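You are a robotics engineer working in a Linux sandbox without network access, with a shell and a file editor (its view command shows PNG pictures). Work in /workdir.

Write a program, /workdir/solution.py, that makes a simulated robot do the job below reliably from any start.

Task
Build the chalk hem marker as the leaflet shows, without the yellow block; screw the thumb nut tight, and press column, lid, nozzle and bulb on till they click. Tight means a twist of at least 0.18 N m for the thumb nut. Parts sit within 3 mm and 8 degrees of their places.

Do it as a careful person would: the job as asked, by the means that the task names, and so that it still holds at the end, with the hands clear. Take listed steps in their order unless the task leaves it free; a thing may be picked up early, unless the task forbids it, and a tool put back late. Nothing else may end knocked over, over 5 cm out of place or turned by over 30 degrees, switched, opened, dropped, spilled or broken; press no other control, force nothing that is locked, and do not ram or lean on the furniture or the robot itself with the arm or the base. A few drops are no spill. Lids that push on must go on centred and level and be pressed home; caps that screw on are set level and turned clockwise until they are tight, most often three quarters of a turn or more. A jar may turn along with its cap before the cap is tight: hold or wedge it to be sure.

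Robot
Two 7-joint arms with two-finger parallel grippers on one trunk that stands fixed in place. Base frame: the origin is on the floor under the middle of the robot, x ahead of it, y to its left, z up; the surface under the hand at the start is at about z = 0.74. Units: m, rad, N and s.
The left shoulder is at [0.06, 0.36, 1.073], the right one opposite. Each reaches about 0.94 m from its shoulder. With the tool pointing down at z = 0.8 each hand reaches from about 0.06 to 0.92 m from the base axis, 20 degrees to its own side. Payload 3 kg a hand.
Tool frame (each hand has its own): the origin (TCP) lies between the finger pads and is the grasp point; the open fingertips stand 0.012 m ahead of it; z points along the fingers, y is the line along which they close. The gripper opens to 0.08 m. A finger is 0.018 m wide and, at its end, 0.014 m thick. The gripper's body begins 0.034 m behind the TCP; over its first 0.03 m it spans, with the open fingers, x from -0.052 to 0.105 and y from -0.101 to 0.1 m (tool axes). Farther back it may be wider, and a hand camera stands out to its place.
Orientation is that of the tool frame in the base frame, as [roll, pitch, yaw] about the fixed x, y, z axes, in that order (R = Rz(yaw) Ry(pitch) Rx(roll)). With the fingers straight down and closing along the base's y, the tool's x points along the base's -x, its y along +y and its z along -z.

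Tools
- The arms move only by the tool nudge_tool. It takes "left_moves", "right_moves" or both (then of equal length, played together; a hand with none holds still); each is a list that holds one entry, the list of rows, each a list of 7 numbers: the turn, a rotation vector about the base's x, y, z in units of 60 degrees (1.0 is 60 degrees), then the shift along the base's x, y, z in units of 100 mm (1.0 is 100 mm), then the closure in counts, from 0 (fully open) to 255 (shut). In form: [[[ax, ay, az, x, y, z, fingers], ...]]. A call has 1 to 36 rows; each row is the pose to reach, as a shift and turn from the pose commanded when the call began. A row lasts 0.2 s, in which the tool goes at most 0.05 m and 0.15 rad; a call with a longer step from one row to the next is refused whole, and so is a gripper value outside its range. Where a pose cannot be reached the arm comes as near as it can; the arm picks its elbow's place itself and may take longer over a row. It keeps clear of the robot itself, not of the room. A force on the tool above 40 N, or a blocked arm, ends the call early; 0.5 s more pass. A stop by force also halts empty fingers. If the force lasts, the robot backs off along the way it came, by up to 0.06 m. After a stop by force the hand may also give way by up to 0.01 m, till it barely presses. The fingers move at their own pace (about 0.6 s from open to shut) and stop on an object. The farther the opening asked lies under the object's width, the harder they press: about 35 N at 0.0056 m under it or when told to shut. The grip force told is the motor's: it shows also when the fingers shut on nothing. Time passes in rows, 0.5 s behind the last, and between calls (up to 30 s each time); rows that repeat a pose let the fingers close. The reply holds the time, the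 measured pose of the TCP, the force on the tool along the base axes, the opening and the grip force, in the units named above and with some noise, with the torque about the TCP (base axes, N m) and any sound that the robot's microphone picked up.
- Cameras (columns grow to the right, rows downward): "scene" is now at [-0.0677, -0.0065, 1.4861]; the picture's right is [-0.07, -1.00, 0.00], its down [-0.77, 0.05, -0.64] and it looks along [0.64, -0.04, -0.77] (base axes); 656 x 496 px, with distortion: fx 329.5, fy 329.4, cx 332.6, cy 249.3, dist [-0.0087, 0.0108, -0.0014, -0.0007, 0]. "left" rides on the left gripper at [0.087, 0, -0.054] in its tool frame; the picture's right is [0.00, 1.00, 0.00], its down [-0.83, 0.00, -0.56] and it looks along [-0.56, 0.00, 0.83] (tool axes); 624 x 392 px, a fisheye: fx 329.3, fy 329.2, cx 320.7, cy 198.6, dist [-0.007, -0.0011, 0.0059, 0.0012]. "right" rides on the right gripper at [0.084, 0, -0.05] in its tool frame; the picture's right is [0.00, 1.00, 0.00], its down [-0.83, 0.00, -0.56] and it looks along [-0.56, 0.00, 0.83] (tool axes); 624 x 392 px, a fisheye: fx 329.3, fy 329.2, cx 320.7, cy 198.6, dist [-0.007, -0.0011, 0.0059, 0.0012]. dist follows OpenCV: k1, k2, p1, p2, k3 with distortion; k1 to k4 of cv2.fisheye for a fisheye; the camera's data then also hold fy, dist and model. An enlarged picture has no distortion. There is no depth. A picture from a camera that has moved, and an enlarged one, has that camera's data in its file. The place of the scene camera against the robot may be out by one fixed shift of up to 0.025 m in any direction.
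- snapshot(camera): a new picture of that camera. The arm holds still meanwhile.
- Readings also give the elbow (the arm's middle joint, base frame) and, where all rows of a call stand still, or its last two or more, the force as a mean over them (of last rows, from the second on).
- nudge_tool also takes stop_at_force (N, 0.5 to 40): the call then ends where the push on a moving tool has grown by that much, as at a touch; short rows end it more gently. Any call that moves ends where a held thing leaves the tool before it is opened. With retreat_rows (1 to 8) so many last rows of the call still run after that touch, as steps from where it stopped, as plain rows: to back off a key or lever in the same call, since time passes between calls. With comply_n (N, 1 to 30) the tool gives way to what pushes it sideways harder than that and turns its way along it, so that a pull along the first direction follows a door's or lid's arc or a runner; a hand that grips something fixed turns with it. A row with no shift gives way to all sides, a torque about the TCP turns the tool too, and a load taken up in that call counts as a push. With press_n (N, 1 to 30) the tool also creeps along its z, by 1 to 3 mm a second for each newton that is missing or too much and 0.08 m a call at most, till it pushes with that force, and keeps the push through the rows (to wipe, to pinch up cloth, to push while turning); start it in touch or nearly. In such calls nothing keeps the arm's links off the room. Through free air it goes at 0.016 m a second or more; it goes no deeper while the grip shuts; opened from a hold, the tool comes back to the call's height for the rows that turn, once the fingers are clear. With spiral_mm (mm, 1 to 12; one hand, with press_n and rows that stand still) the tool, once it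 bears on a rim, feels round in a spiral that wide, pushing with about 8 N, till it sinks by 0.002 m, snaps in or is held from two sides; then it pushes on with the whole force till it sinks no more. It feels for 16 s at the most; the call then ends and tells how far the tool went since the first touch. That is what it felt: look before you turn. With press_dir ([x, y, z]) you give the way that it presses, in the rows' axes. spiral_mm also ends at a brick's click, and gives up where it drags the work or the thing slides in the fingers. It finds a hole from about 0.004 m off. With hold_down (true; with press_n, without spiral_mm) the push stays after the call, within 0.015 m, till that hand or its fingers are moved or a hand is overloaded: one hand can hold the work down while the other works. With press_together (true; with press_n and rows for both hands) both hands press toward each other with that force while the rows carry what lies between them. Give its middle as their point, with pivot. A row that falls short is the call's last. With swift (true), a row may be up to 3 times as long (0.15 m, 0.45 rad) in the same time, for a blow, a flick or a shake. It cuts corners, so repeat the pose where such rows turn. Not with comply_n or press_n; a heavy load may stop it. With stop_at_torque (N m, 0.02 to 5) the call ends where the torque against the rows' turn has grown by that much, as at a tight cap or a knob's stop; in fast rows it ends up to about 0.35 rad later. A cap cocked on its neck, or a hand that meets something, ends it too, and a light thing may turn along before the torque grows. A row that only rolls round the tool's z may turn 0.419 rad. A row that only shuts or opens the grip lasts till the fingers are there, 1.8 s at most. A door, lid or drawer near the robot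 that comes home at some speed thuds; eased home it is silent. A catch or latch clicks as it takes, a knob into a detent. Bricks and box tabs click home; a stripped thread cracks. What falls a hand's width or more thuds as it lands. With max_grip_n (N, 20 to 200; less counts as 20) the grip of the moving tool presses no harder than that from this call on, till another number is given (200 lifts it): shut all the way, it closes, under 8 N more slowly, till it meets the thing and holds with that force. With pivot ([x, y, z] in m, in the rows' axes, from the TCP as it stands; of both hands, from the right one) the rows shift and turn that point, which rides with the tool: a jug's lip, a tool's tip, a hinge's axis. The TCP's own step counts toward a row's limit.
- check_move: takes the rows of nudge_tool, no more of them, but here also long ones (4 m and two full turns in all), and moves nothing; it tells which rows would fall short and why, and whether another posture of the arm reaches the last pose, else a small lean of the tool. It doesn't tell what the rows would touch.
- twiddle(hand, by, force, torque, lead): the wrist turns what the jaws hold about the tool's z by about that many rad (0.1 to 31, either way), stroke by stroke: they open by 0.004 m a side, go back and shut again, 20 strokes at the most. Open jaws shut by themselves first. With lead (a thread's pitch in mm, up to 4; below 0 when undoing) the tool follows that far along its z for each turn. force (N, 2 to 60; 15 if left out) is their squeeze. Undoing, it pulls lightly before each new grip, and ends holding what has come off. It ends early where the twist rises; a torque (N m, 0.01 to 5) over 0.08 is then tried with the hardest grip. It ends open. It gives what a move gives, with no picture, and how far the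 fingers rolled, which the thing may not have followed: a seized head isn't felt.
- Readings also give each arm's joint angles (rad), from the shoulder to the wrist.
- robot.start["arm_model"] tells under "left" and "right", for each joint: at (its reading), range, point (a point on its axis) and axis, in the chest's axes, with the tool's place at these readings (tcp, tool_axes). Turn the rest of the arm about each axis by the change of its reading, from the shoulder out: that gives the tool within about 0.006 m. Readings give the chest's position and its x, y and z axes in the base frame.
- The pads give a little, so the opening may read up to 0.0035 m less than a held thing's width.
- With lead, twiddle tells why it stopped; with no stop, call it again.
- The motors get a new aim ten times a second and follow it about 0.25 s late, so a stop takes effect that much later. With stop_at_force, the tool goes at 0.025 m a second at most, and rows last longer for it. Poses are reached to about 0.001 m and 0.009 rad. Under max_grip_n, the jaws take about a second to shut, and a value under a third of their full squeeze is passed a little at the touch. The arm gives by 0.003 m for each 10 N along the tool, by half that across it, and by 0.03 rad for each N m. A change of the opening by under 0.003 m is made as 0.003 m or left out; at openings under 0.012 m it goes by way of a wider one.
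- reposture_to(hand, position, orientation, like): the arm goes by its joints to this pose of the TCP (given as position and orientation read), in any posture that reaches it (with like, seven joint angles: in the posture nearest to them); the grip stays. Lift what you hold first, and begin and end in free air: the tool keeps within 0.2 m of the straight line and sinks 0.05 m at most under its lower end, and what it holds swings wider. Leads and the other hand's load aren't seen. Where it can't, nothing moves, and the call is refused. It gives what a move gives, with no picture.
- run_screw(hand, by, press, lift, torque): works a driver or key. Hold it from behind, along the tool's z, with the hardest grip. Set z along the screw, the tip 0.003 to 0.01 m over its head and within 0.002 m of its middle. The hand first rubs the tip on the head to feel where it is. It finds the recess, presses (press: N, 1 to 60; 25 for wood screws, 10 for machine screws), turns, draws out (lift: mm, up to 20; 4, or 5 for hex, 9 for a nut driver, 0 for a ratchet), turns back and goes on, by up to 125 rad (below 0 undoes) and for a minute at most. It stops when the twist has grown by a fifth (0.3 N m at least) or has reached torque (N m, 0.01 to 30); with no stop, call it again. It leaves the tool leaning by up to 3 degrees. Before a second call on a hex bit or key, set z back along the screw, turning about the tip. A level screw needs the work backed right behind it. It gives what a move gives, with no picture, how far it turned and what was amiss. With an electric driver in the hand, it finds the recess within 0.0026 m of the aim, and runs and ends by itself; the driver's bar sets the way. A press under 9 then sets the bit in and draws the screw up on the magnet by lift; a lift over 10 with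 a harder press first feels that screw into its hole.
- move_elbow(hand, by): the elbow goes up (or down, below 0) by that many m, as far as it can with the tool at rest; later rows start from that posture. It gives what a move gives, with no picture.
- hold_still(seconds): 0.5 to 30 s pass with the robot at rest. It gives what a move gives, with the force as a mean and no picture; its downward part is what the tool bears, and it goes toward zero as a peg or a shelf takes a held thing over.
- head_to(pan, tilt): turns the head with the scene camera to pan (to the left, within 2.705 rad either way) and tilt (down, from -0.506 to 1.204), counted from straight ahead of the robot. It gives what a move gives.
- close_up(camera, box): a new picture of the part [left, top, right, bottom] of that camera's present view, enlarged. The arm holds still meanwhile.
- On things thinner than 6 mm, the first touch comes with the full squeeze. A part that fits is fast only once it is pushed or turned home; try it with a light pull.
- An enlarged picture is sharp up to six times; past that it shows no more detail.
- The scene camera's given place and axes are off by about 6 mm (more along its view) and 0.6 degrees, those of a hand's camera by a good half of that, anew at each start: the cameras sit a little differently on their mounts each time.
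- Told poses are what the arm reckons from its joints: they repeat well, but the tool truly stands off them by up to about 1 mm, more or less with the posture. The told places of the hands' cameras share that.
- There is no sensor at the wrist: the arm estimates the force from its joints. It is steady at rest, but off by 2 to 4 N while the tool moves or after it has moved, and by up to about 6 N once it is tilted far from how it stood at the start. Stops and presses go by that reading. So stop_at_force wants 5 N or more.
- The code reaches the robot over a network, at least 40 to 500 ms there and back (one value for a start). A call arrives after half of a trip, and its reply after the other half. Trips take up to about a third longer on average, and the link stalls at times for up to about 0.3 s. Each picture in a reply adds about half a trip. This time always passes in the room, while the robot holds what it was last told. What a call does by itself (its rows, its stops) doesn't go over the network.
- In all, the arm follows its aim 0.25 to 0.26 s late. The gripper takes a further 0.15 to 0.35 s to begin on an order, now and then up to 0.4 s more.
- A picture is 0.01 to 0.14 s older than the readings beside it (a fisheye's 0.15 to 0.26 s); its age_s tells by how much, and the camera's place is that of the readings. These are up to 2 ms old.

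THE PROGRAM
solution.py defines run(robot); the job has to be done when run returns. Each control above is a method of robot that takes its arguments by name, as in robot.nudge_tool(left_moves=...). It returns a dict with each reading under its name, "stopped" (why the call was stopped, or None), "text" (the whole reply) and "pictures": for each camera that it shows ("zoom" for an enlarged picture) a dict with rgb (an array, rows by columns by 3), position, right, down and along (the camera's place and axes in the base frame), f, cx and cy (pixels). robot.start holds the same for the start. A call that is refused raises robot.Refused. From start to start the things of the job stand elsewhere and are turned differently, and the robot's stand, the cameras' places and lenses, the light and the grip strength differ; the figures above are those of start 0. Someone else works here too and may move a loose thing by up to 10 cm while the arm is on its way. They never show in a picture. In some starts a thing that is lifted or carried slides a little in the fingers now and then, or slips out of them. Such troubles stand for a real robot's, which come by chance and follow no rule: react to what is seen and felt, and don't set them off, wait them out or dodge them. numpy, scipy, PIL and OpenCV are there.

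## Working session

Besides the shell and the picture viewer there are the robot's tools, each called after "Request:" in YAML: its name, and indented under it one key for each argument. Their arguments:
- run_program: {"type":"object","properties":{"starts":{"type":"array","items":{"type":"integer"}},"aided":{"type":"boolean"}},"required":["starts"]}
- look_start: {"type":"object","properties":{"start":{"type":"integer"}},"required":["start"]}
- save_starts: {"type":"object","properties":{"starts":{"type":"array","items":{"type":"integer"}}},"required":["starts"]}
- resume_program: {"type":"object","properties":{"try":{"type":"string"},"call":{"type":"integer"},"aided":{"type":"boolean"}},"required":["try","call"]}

Start 0 reads:
clock: 0.0
left_position: [0.6113, 0.2078, 1.0845]
left_orientation: [-3.142, 0.0, 3.141]
left_wrist_force: [0.0, 0.0, 0.0]
left_ft_torque: [0.0, 0.0, 0.0]
left_finger_gap: 0.08
left_finger_force: 0.1
left_joint angles: [0.192, 0.063, 0.079, 1.957, -0.005, 1.122, 0.274]
left_elbow: [0.158, 0.334, 1.3831]
right_position: [0.4749, -0.2066, 1.0364]
right_orientation: [-3.142, -0.003, 3.141]
right_wrist_force: [0.0, 0.0, 0.0]
right_ft_torque: [0.0, 0.0, 0.0]
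right_finger_gap: 0.08
right_finger_force: 0.0
right_joint angles: [0.202, -0.276, 0.147, 2.463, 0.051, 0.955, 0.314]
right_elbow: [0.0501, -0.3501, 1.3991]
chest position: [-0.0, -0.0001, 1.073]
chest axes: [[1.0, 0.0004, 0.0], [-0.0004, 1.0, 0.0], [0.0, 0.0, 1.0]]
head pan, tilt: [-0.066, 0.876]
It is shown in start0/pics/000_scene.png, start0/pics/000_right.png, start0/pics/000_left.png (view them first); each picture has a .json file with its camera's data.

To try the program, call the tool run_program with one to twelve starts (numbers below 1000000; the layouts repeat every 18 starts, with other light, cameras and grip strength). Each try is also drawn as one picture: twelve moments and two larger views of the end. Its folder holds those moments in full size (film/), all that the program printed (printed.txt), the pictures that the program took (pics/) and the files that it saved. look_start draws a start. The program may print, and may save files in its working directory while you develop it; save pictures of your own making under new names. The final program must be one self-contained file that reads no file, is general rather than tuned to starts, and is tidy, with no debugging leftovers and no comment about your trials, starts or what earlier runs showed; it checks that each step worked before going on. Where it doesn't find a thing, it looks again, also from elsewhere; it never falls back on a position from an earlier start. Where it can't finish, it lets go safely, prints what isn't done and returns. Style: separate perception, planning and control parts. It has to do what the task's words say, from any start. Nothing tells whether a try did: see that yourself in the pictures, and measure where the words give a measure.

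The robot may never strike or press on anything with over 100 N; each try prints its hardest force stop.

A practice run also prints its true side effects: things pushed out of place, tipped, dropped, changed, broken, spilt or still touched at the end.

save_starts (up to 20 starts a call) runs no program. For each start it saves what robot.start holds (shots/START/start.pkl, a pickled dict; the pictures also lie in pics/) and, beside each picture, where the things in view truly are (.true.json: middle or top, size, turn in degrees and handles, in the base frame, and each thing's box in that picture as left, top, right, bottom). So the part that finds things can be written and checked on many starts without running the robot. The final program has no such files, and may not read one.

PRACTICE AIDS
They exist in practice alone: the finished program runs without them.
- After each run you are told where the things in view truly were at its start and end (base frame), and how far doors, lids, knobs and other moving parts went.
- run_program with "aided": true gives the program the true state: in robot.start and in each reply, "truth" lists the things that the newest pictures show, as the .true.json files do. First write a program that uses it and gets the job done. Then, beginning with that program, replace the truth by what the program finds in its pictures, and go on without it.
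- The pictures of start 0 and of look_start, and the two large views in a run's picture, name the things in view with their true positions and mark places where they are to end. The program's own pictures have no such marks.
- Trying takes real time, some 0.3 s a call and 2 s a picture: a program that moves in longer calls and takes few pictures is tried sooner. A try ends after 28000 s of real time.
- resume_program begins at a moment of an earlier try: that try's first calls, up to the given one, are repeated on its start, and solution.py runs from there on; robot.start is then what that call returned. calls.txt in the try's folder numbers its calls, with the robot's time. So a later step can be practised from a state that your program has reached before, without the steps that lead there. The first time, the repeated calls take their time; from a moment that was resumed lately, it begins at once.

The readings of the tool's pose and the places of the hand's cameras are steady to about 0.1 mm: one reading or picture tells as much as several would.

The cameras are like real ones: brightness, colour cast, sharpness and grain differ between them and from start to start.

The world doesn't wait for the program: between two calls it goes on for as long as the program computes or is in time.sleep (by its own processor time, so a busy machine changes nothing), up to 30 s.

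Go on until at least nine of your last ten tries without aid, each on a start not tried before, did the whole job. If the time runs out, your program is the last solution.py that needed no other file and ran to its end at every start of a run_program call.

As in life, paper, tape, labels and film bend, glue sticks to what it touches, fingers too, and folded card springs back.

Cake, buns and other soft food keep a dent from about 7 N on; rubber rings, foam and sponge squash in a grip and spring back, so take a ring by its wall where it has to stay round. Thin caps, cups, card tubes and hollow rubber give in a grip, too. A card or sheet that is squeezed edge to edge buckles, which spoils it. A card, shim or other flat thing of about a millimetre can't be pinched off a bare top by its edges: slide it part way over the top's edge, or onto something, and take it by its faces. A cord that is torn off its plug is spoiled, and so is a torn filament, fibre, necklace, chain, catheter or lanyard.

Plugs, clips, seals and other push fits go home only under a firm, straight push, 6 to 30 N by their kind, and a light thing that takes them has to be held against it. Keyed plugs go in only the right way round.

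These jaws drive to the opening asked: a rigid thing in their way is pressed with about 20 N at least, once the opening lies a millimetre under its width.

```bash
cd /workdir; ls -laR . | head -60; for f in start0/pics/*.json; do echo $f; cat $f; echo; done; nproc; python3 -V
```

```text
.:
total 16
drwxr-xr-x  4 agent agent 4096 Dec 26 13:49 .
drwxr-xr-x 22 root  root  4096 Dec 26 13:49 ..
drwxr-xr-x  2 agent agent 4096 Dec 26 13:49 pics
drwxr-xr-x  3 agent agent 4096 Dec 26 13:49 start0

./pics:
total 8
drwxr-xr-x 2 agent agent 4096 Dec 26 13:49 .
drwxr-xr-x 4 agent agent 4096 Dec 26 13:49 ..

./start0:
total 12
drwxr-xr-x 3 agent agent 4096 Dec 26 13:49 .
drwxr-xr-x 4 agent agent 4096 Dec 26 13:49 ..
drwxr-xr-x 2 agent agent 4096 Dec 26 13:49 pics

./start0/pics:
total 1248
drwxr-xr-x 2 agent agent   4096 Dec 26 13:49 .
drwxr-xr-x 3 agent agent   4096 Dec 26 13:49 ..
-rw-r--r-- 1 agent agent    271 Jan  1  1970 000_left.json
-rw-r--r-- 1 agent agent 382471 Jan  1  1970 000_left.png
-rw-r--r-- 1 agent agent    271 Jan  1  1970 000_right.json
-rw-r--r-- 1 agent agent 378877 Jan  1  1970 000_right.png
-rw-r--r-- 1 agent agent    281 Jan  1  1970 000_scene.json
-rw-r--r-- 1 agent agent 487883 Jan  1  1970 000_scene.png
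start0/pics/000_left.json
{"position": [0.5248, 0.2087, 1.1379], "right": [-0.0018, 1.0, 0.0011], "down": [0.8268, 0.0009, 0.5625], "along": [0.5625, 0.0019, -0.8268], "f": 329.3, "cx": 320.7, "cy": 198.6, "fy": 329.2, "dist": [-0.007, -0.0011, 0.0059, 0.0012], "model": "fisheye", "age_s": 0.209}
start0/pics/000_right.json
{"position": [0.3905, -0.2067, 1.0868], "right": [-0.0022, 1.0, 0.0022], "down": [0.8285, 0.0005, 0.5601], "along": [0.5601, 0.0031, -0.8285], "f": 329.3, "cx": 320.7, "cy": 198.6, "fy": 329.2, "dist": [-0.007, -0.0011, 0.0059, 0.0012], "model": "fisheye", "age_s": 0.25}
start0/pics/000_scene.json
{"position": [-0.0677, -0.0065, 1.4861], "right": [-0.0665, -0.9978, 0.0], "down": [-0.7669, 0.0511, -0.6397], "along": [0.6383, -0.0426, -0.7686], "f": 329.5, "cx": 332.6, "cy": 249.3, "fy": 329.4, "dist": [-0.0087, 0.0108, -0.0014, -0.0007, 0], "model": "radial", "age_s": 0.026}
2
Python 3.13.15
```

View /workdir/start0/pics/000_scene.png

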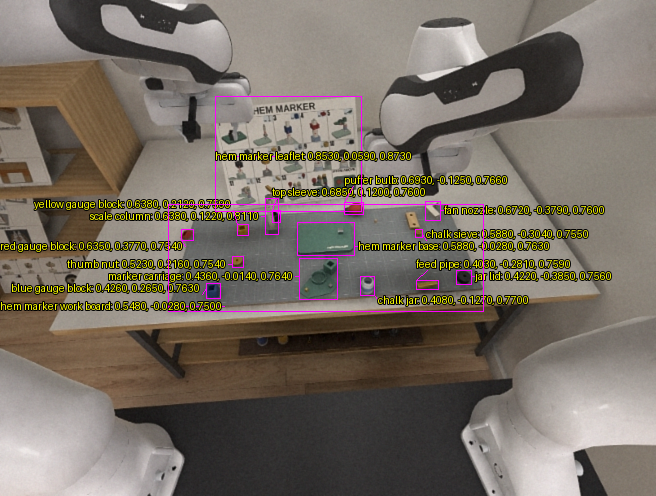

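View /workdir/start0/pics/000_right.png

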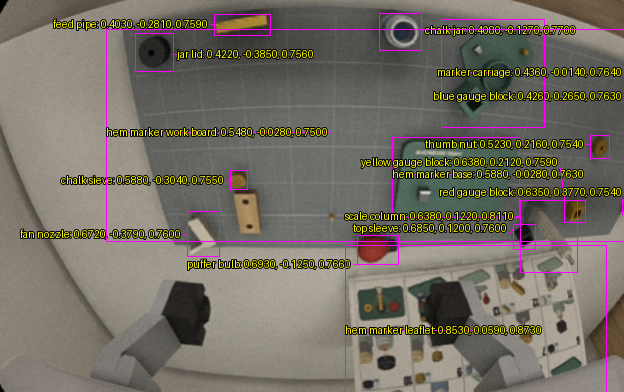

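View /workdir/start0/pics/000_left.png

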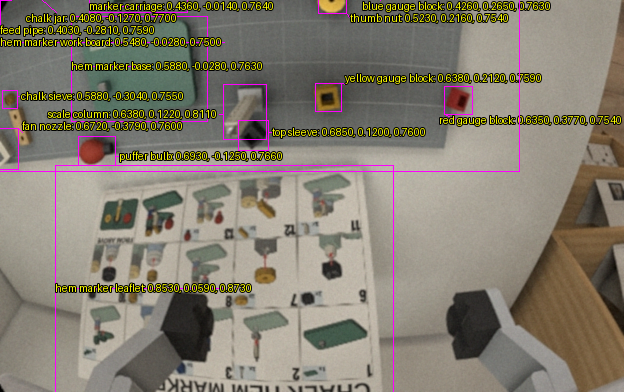

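Request:
save_starts:
  starts: [0,1,2,3,4,5,6,7,8,9,10,11,12,13,14,15,16,17]

```text
shots/0: start.pkl, pics/000_scene.true.json, pics/000_right.true.json, pics/000_left.true.json
shots/1: start.pkl, pics/000_scene.true.json, pics/000_right.true.json, pics/000_left.true.json
shots/2: start.pkl, pics/000_scene.true.json, pics/000_right.true.json, pics/000_left.true.json
shots/3: start.pkl, pics/000_scene.true.json, pics/000_right.true.json, pics/000_left.true.json
shots/4: start.pkl, pics/000_scene.true.json, pics/000_right.true.json, pics/000_left.true.json
shots/5: start.pkl, pics/000_scene.true.json, pics/000_right.true.json, pics/000_left.true.json
shots/6: start.pkl, pics/000_scene.true.json, pics/000_right.true.json, pics/000_left.true.json
shots/7: start.pkl, pics/000_scene.true.json, pics/000_right.true.json, pics/000_left.true.json
shots/8: start.pkl, pics/000_scene.true.json, pics/000_right.true.json, pics/000_left.true.json
shots/9: start.pkl, pics/000_scene.true.json, pics/000_right.true.json, pics/000_left.true.json
shots/10: start.pkl, pics/000_scene.true.json, pics/000_right.true.json, pics/000_left.true.json
shots/11: start.pkl, pics/000_scene.true.json, pics/000_right.true.json, pics/000_left.true.json
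shots/12: start.pkl, pics/000_scene.true.json, pics/000_right.true.json, pics/000_left.true.json
shots/13: start.pkl, pics/000_scene.true.json, pics/000_right.true.json, pics/000_left.true.json
shots/14: start.pkl, pics/000_scene.true.json, pics/000_right.true.json, pics/000_left.true.json
shots/15: start.pkl, pics/000_scene.true.json, pics/000_right.true.json, pics/000_left.true.json
shots/16: start.pkl, pics/000_scene.true.json, pics/000_right.true.json, pics/000_left.true.json
shots/17: start.pkl, pics/000_scene.true.json, pics/000_right.true.json, pics/000_left.true.json
```

```bash
cd /workdir; cat > solution.py <<'EOF'
import numpy as np, pickle
from PIL import Image
def run(robot):
    s = robot.start
    print({k: (type(v).__name__) for k, v in s.items()})
    print(s['text'])
    print(s['arm_model'])
    print(s.get('truth'))
    x0,y0,x1,y1 = 210,92,366,208
    r = robot.close_up(camera='scene', box=[x0,y0,x1,y1])
    print(r['text'])
    print({k:(v if k!='rgb' else v.shape) for k,v in r['pictures']['zoom'].items()})
    for b in ([210,110,290,170],[285,105,365,165],[210,150,290,210],[285,150,365,210]):
        robot.close_up(camera='scene', box=b)
    for b in ([165,195,275,305],[260,195,380,305],[370,195,490,305]):
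        robot.close_up(camera='scene', box=b)
    for b in ([70,170,240,290],[220,170,390,290]):
        robot.close_up(camera='left', box=b)
EOF
```

```text
(no output)
```

Request:
run_program:
  starts: [0]
  aided: true

```text
start 0: the program ran to its end; ended at 1 s after 10 calls; force stops 0; side effects: none; picture: runs/002_start0/film.png
truly, at the start (base frame, m): hem marker base middle [0.588, -0.028, 0.763], turned -90.0 degrees; blue gauge block middle [0.426, 0.265, 0.763], turned -176.0 degrees; red gauge block middle [0.635, 0.377, 0.754], turned -15.0 degrees; marker carriage middle [0.436, -0.014, 0.764], turned -43.0 degrees; top sleeve middle [0.685, 0.12, 0.76], turned -51.0 degrees; chalk jar middle [0.408, -0.127, 0.77], turned -161.0 degrees; chalk sieve middle [0.588, -0.304, 0.755], turned -50.0 degrees; feed pipe middle [0.403, -0.281, 0.759], turned 5.0 degrees; scale column middle [0.638, 0.122, 0.811], turned -90.0 degrees; thumb nut middle [0.523, 0.216, 0.754], turned 164.0 degrees; jar lid middle [0.422, -0.385, 0.756], turned 82.0 degrees; fan nozzle middle [0.672, -0.379, 0.76], turned 112.0 degrees; puffer bulb middle [0.693, -0.125, 0.766], turned 142.0 degrees; yellow gauge block middle [0.638, 0.212, 0.759], turned -80.0 degrees; hem marker work board middle [0.548, -0.028, 0.75], turned -90.0 degrees; hem marker leaflet middle [0.853, 0.059, 0.873], turned -85.0 degrees
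truly, at the end (base frame, m): hem marker base middle [0.588, -0.028, 0.763], turned -90.0 degrees; blue gauge block middle [0.426, 0.265, 0.763], turned -176.0 degrees; red gauge block middle [0.635, 0.377, 0.754], turned -15.0 degrees; marker carriage middle [0.436, -0.014, 0.764], turned -43.0 degrees; top sleeve middle [0.685, 0.12, 0.76], turned -51.0 degrees; chalk jar middle [0.408, -0.127, 0.77], turned -161.0 degrees; chalk sieve middle [0.588, -0.304, 0.755], turned -50.0 degrees; feed pipe middle [0.403, -0.281, 0.759], turned 5.0 degrees; scale column middle [0.638, 0.122, 0.811], turned -90.0 degrees; thumb nut middle [0.523, 0.216, 0.754], turned 164.0 degrees; jar lid middle [0.422, -0.385, 0.756], turned 82.0 degrees; fan nozzle middle [0.672, -0.379, 0.76], turned 112.0 degrees; puffer bulb middle [0.693, -0.125, 0.766], turned 142.0 degrees; yellow gauge block middle [0.638, 0.212, 0.759], turned -80.0 degrees; hem marker work board middle [0.548, -0.028, 0.75], turned -90.0 degrees; hem marker leaflet middle [0.853, 0.059, 0.873], turned -85.0 degrees
: [0.749, 0.777]}, {'name': 'blue gauge block', 'centre': [0.426, 0.265, 0.763], 'size': [0.026, 0.026, 0.028], 'yaw': -176.0, 'tilt': 0, 'foot_top_z': [0.749, 0.777]}, {'name': 'red gauge block', 'centre': [0.635, 0.377, 0.754], 'size': [0.026, 0.026, 0.014], 'yaw': -15.0, 'tilt': 29, 'foot_top_z': [0.74, 0.768]}, {'name': 'marker carriage', 'centre': [0.436, -0.014, 0.764], 'size': [0.12, 0.075, 0.03], 'yaw': -43.0, 'tilt': 0, 'foot_top_z': [0.749, 0.779]}, {'name': 'top sleeve', 'centre': [0.685, 0.12, 0.76], 'size': [0.024, 0.024, 0.022], 'yaw': -51.0, 'tilt': 0, 'foot_top_z': [0.749, 0.771]}, {'name': 'chalk jar', 'centre': [0.408, -0.127, 0.77], 'size': [0.032, 0.032, 0.042], 'yaw': -161.0, 'tilt':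 0, 'foot_top_z': [0.749, 0.791]}, {'name': 'chalk sieve', 'centre': [0.588, -0.304, 0.755], 'size': [0.02, 0.02, 0.013], 'yaw': -50.0, 'tilt': 0, 'foot_top_z': [0.749, 0.762]}, {'name': 'feed pipe', 'centre': [0.403, -0.281, 0.759], 'size': [0.012, 0.054, 0.02], 'yaw': 5.0, 'tilt': 0, 'foot_top_z': [0.749, 0.769]}, {'name': 'scale column', 'centre': [0.638, 0.122, 0.811], 'size': [0.028, 0.028, 0.125], 'yaw': -90.0, 'tilt': 0, 'foot_top_z': [0.749, 0.874]}, {'name': 'thumb nut', 'centre': [0.523, 0.216, 0.754], 'size': [0.03, 0.03, 0.011], 'yaw': 164.0, 'tilt': 0, 'foot_top_z': [0.749, 0.76]}, {'name': 'jar lid', 'centre': [0.422, -0.385, 0.756], 'size': [0.034, 0.034, 0.015], 'yaw': 82.0, 'tilt': 0, 'foot_top_z': [0.749, 0.764]}, {'name': 'fan nozzle', 'centre': [0.672, -0.379, 0.76], 'size': [0.026, 0.045, 0.049], 'yaw': 112.0, 'tilt': 90, 'foot_top_z': [0.745, 0.775]}, {'name': 'puffer bulb', 'centre': [0.693, -0.125, 0.766], 'size': [0.038, 0.038, 0.056], 'yaw': 142.0, 'tilt': 78, 'foot_top_z': [0.737, 0.795]}, {'name': 'yellow gauge block', 'centre': [0.638, 0.212, 0.759], 'size': [0.026, 0.026, 0.02], 'yaw': -80.0, 'tilt': 0, 'foot_top_z': [0.749, 0.769]}, {'name': 'hem marker work board', 'centre': [0.548, -0.028, 0.75], 'size': [0.8, 0.32, 0.021], 'yaw': -90.0, 'tilt': 0, 'foot_top_z': [0.74, 0.761]}, {'name': 'hem marker leaflet', 'centre': [0.853, 0.059, 0.873], 'size': [0.42, 0.193, 0.265], 'yaw': -85.0, 'tilt': 0, 'foot_top_z': [0.74, 1.005]}]
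4.20 times; it has an f, cx and cy of its own
{'position': array([-0.0677, -0.0064,  1.4861]), 'right': array([-0.0669, -0.9978,  0.    ]), 'down': array([-0.7669,  0.0514, -0.6397]), 'along': array([ 0.6382, -0.0428, -0.7686]), 'f': 1384.4, 'cx': 515.1, 'cy': 667.7, 'age_s': 0.052, 'rgb': (502, 656, 3)}
```

```bash
cd /workdir; ls -R runs/002_start0; cat runs/002_start0/printed.txt | head -c 9000; cat runs/002_start0/calls.txt
```

```text
runs/002_start0:
calls.txt
film
film.png
pics
printed.txt
solution.py

runs/002_start0/film:
00_0s.png
01_0s.png
02_0s.png
03_0s.png
04_0s.png
05_0s.png
06_1s.png
07_1s.png
08_1s.png
09_1s.png
10_1s.png
11_1s.png

runs/002_start0/pics:
000_left.json
000_left.png
000_right.json
000_right.png
000_scene.json
000_scene.png
001_zoom.json
001_zoom.png
002_zoom.json
002_zoom.png
003_zoom.json
003_zoom.png
004_zoom.json
004_zoom.png
005_zoom.json
005_zoom.png
006_zoom.json
006_zoom.png
007_zoom.json
007_zoom.png
008_zoom.json
008_zoom.png
009_zoom.json
009_zoom.png
010_zoom.json
010_zoom.png
{'stopped': 'NoneType', 'text': 'str', 'clock': 'float', 'left_position': 'list', 'left_orientation': 'list', 'left_wrist_force': 'list', 'left_ft_torque': 'list', 'left_finger_gap': 'float', 'left_finger_force': 'float', 'left_joint angles': 'list', 'left_elbow': 'list', 'right_position': 'list', 'right_orientation': 'list', 'right_wrist_force': 'list', 'right_ft_torque': 'list', 'right_finger_gap': 'float', 'right_finger_force': 'float', 'right_joint angles': 'list', 'right_elbow': 'list', 'chest position': 'list', 'chest axes': 'list', 'head pan, tilt': 'list', 'truth': 'list', 'pictures': 'dict', 'arm_model': 'dict'}
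clock: 0.0
left_position: [0.6113, 0.2078, 1.0845]
left_orientation: [-3.142, 0.0, 3.141]
left_wrist_force: [0.0, 0.0, 0.0]
left_ft_torque: [0.0, 0.0, 0.0]
left_finger_gap: 0.08
left_finger_force: 0.1
left_joint angles: [0.192, 0.063, 0.079, 1.957, -0.005, 1.122, 0.274]
left_elbow: [0.158, 0.334, 1.3831]
right_position: [0.4749, -0.2066, 1.0364]
right_orientation: [-3.142, -0.003, 3.141]
right_wrist_force: [0.0, 0.0, 0.0]
right_ft_torque: [0.0, 0.0, 0.0]
right_finger_gap: 0.08
right_finger_force: 0.0
right_joint angles: [0.202, -0.276, 0.147, 2.463, 0.051, 0.955, 0.314]
right_elbow: [0.0501, -0.3501, 1.3991]
chest position: [-0.0, -0.0001, 1.073]
chest axes: [[1.0, 0.0004, 0.0], [-0.0004, 1.0, 0.0], [0.0, 0.0, 1.0]]
head pan, tilt: [-0.066, 0.876]
{'left': {'at': [0.19251, 0.06231, 0.07906, 1.95634, -0.00541, 1.12277, 0.27402], 'range': [[-2.86234, 2.86234], [-1.72788, 1.72788], [-2.86234, 2.86234], [0.10472, 3.03687], [-2.86234, 2.86234], [-0.57596, 3.12414], [-3.64774, 2.07694]], 'point': [[0.06, 0.36, 0.0], [0.06, 0.36, 0.0], [0.0793, 0.3562, 0.3154], [0.1586, 0.3341, 0.3103], [0.5264, 0.2313, 0.2184], [0.5264, 0.2313, 0.2184], [0.6111, 0.2075, 0.1115]], 'axis': [[0.0, 0.0, -1.0], [0.1914, 0.9815, 0.0], [-0.061, 0.0119, -0.9981], [0.2682, 0.9634, -0.0049], [-0.8679, 0.2438, 0.4328], [0.2704, 0.9627, 0.0], [-0.0003, 0.0001, 1.0]], 'slides': [False, False, False, False, False, False, False], 'tcp': [0.6112, 0.2075, 0.0115], 'tool_axes': [[-1.0, -0.0001, -0.0003], [-0.0001, 1.0, -0.0001], [0.0003, -0.0001, -1.0]]}, 'right': {'at': [0.20281, -0.27611, 0.14608, 2.46336, 0.05079, 0.95452, 0.31381], 'range': [[-2.86234, 2.86234], [-1.72788, 1.72788], [-2.86234, 2.86234], [0.10472, 3.03687], [-2.86234, 2.86234], [-0.57596, 3.12414], [-3.64774, 2.07694]], 'point': [[0.06, -0.36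, 0.0], [0.06, -0.36, 0.0], [-0.0244, -0.3773, 0.304], [0.0501, -0.3498, 0.3263], [0.3917, -0.2342, 0.1707], [0.3917, -0.2342, 0.1707], [0.4751, -0.2069, 0.0634]], 'axis': [[0.0, 0.0, 1.0], [-0.2014, 0.9795, 0.0], [-0.267, -0.0549, 0.9621], [-0.3365, 0.9408, -0.0397], [0.7744, 0.2525, -0.5801], [-0.3089, 0.9511, 0.0017], [-0.003, 0.0008, -1.0]], 'slides': [False, False, False, False, False, False, False], 'tcp': [0.4748, -0.2068, -0.0366], 'tool_axes': [[-1.0, -0.0002, 0.003], [-0.0002, 1.0, 0.0008], [-0.003, 0.0008, -1.0]]}}
[{'name': 'hem marker base', 'centre': [0.588, -0.028, 0.763], 'size': [0.16, 0.11, 0.028], 'yaw': -90.0, 'tilt': 0, 'foot_top_z': [0.749, 0.777]}, {'name': 'blue gauge block', 'centre': [0.426, 0.265, 0.763], 'size': [0.026, 0.026, 0.028], 'yaw': -176.0, 'tilt': 0, 'foot_top_z': [0.749, 0.777]}, {'name': 'red gauge block', 'centre': [0.635, 0.377, 0.754], 'size': [0.026, 0.026, 0.014], 'yaw': -15.0, 'tilt': 29, 'foot_top_z': [0.74, 0.768]}, {'name': 'marker carriage', 'centre': [0.436, -0.014, 0.764], 'size': [0.12, 0.075, 0.03], 'yaw': -43.0, 'tilt': 0, 'foot_top_z': [0.749, 0.779]}, {'name': 'top sleeve', 'centre': [0.685, 0.12, 0.76], 'size': [0.024, 0.024, 0.022], 'yaw': -51.0, 'tilt': 0, 'foot_top_z': [0.749, 0.771]}, {'name': 'chalk jar', 'centre': [0.408, -0.127, 0.77], 'size': [0.032, 0.032, 0.042], 'yaw': -161.0, 'tilt': 0, 'foot_top_z': [0.749, 0.791]}, {'name': 'chalk sieve', 'centre': [0.588, -0.304, 0.755], 'size': [0.02, 0.02, 0.013], 'yaw': -50.0, 'tilt': 0, 'foot_top_z': [0.749, 0.762]}, {'name': 'feed pipe', 'centre': [0.403, -0.281, 0.759], 'size': [0.012, 0.054, 0.02], 'yaw': 5.0, 'tilt': 0, 'foot_top_z': [0.749, 0.769]}, {'name': 'scale column', 'centre': [0.638, 0.122, 0.811], 'size': [0.028, 0.028, 0.125], 'yaw': -90.0, 'tilt':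 0, 'foot_top_z': [0.749, 0.874]}, {'name': 'thumb nut', 'centre': [0.523, 0.216, 0.754], 'size': [0.03, 0.03, 0.011], 'yaw': 164.0, 'tilt': 0, 'foot_top_z': [0.749, 0.76]}, {'name': 'jar lid', 'centre': [0.422, -0.385, 0.756], 'size': [0.034, 0.034, 0.015], 'yaw': 82.0, 'tilt': 0, 'foot_top_z': [0.749, 0.764]}, {'name': 'fan nozzle', 'centre': [0.672, -0.379, 0.76], 'size': [0.026, 0.045, 0.049], 'yaw': 112.0, 'tilt': 90, 'foot_top_z': [0.745, 0.775]}, {'name': 'puffer bulb', 'centre': [0.693, -0.125, 0.766], 'size': [0.038, 0.038, 0.056], 'yaw': 142.0, 'tilt': 78, 'foot_top_z': [0.737, 0.795]}, {'name': 'yellow gauge block', 'centre': [0.638, 0.212, 0.759], 'size': [0.026, 0.026, 0.02], 'yaw': -80.0, 'tilt': 0, 'foot_top_z': [0.749, 0.769]}, {'name': 'hem marker work board', 'centre': [0.548, -0.028, 0.75], 'size': [0.8, 0.32, 0.021], 'yaw': -90.0, 'tilt': 0, 'foot_top_z': [0.74, 0.761]}, {'name': 'hem marker leaflet', 'centre': [0.853, 0.059, 0.873], 'size': [0.42, 0.193, 0.265], 'yaw': -85.0, 'tilt': 0, 'foot_top_z': [0.74, 1.005]}]
4.20 times; it has an f, cx and cy of its own
{'position': array([-0.0677, -0.0064,  1.4861]), 'right': array([-0.0669, -0.9978,  0.    ]), 'down': array([-0.7669,  0.0514, -0.6397]), 'along': array([ 0.6382, -0.0428, -0.7686]), 'f': 1384.4, 'cx': 515.1, 'cy': 667.7, 'age_s': 0.052, 'rgb': (502, 656, 3)}
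1 0.1 s close_up
2 0.1 s close_up
3 0.2 s close_up
4 0.3 s close_up
5 0.4 s close_up
6 0.4 s close_up
7 0.5 s close_up
8 0.6 s close_up
9 0.7 s close_up
10 0.8 s close_up
```

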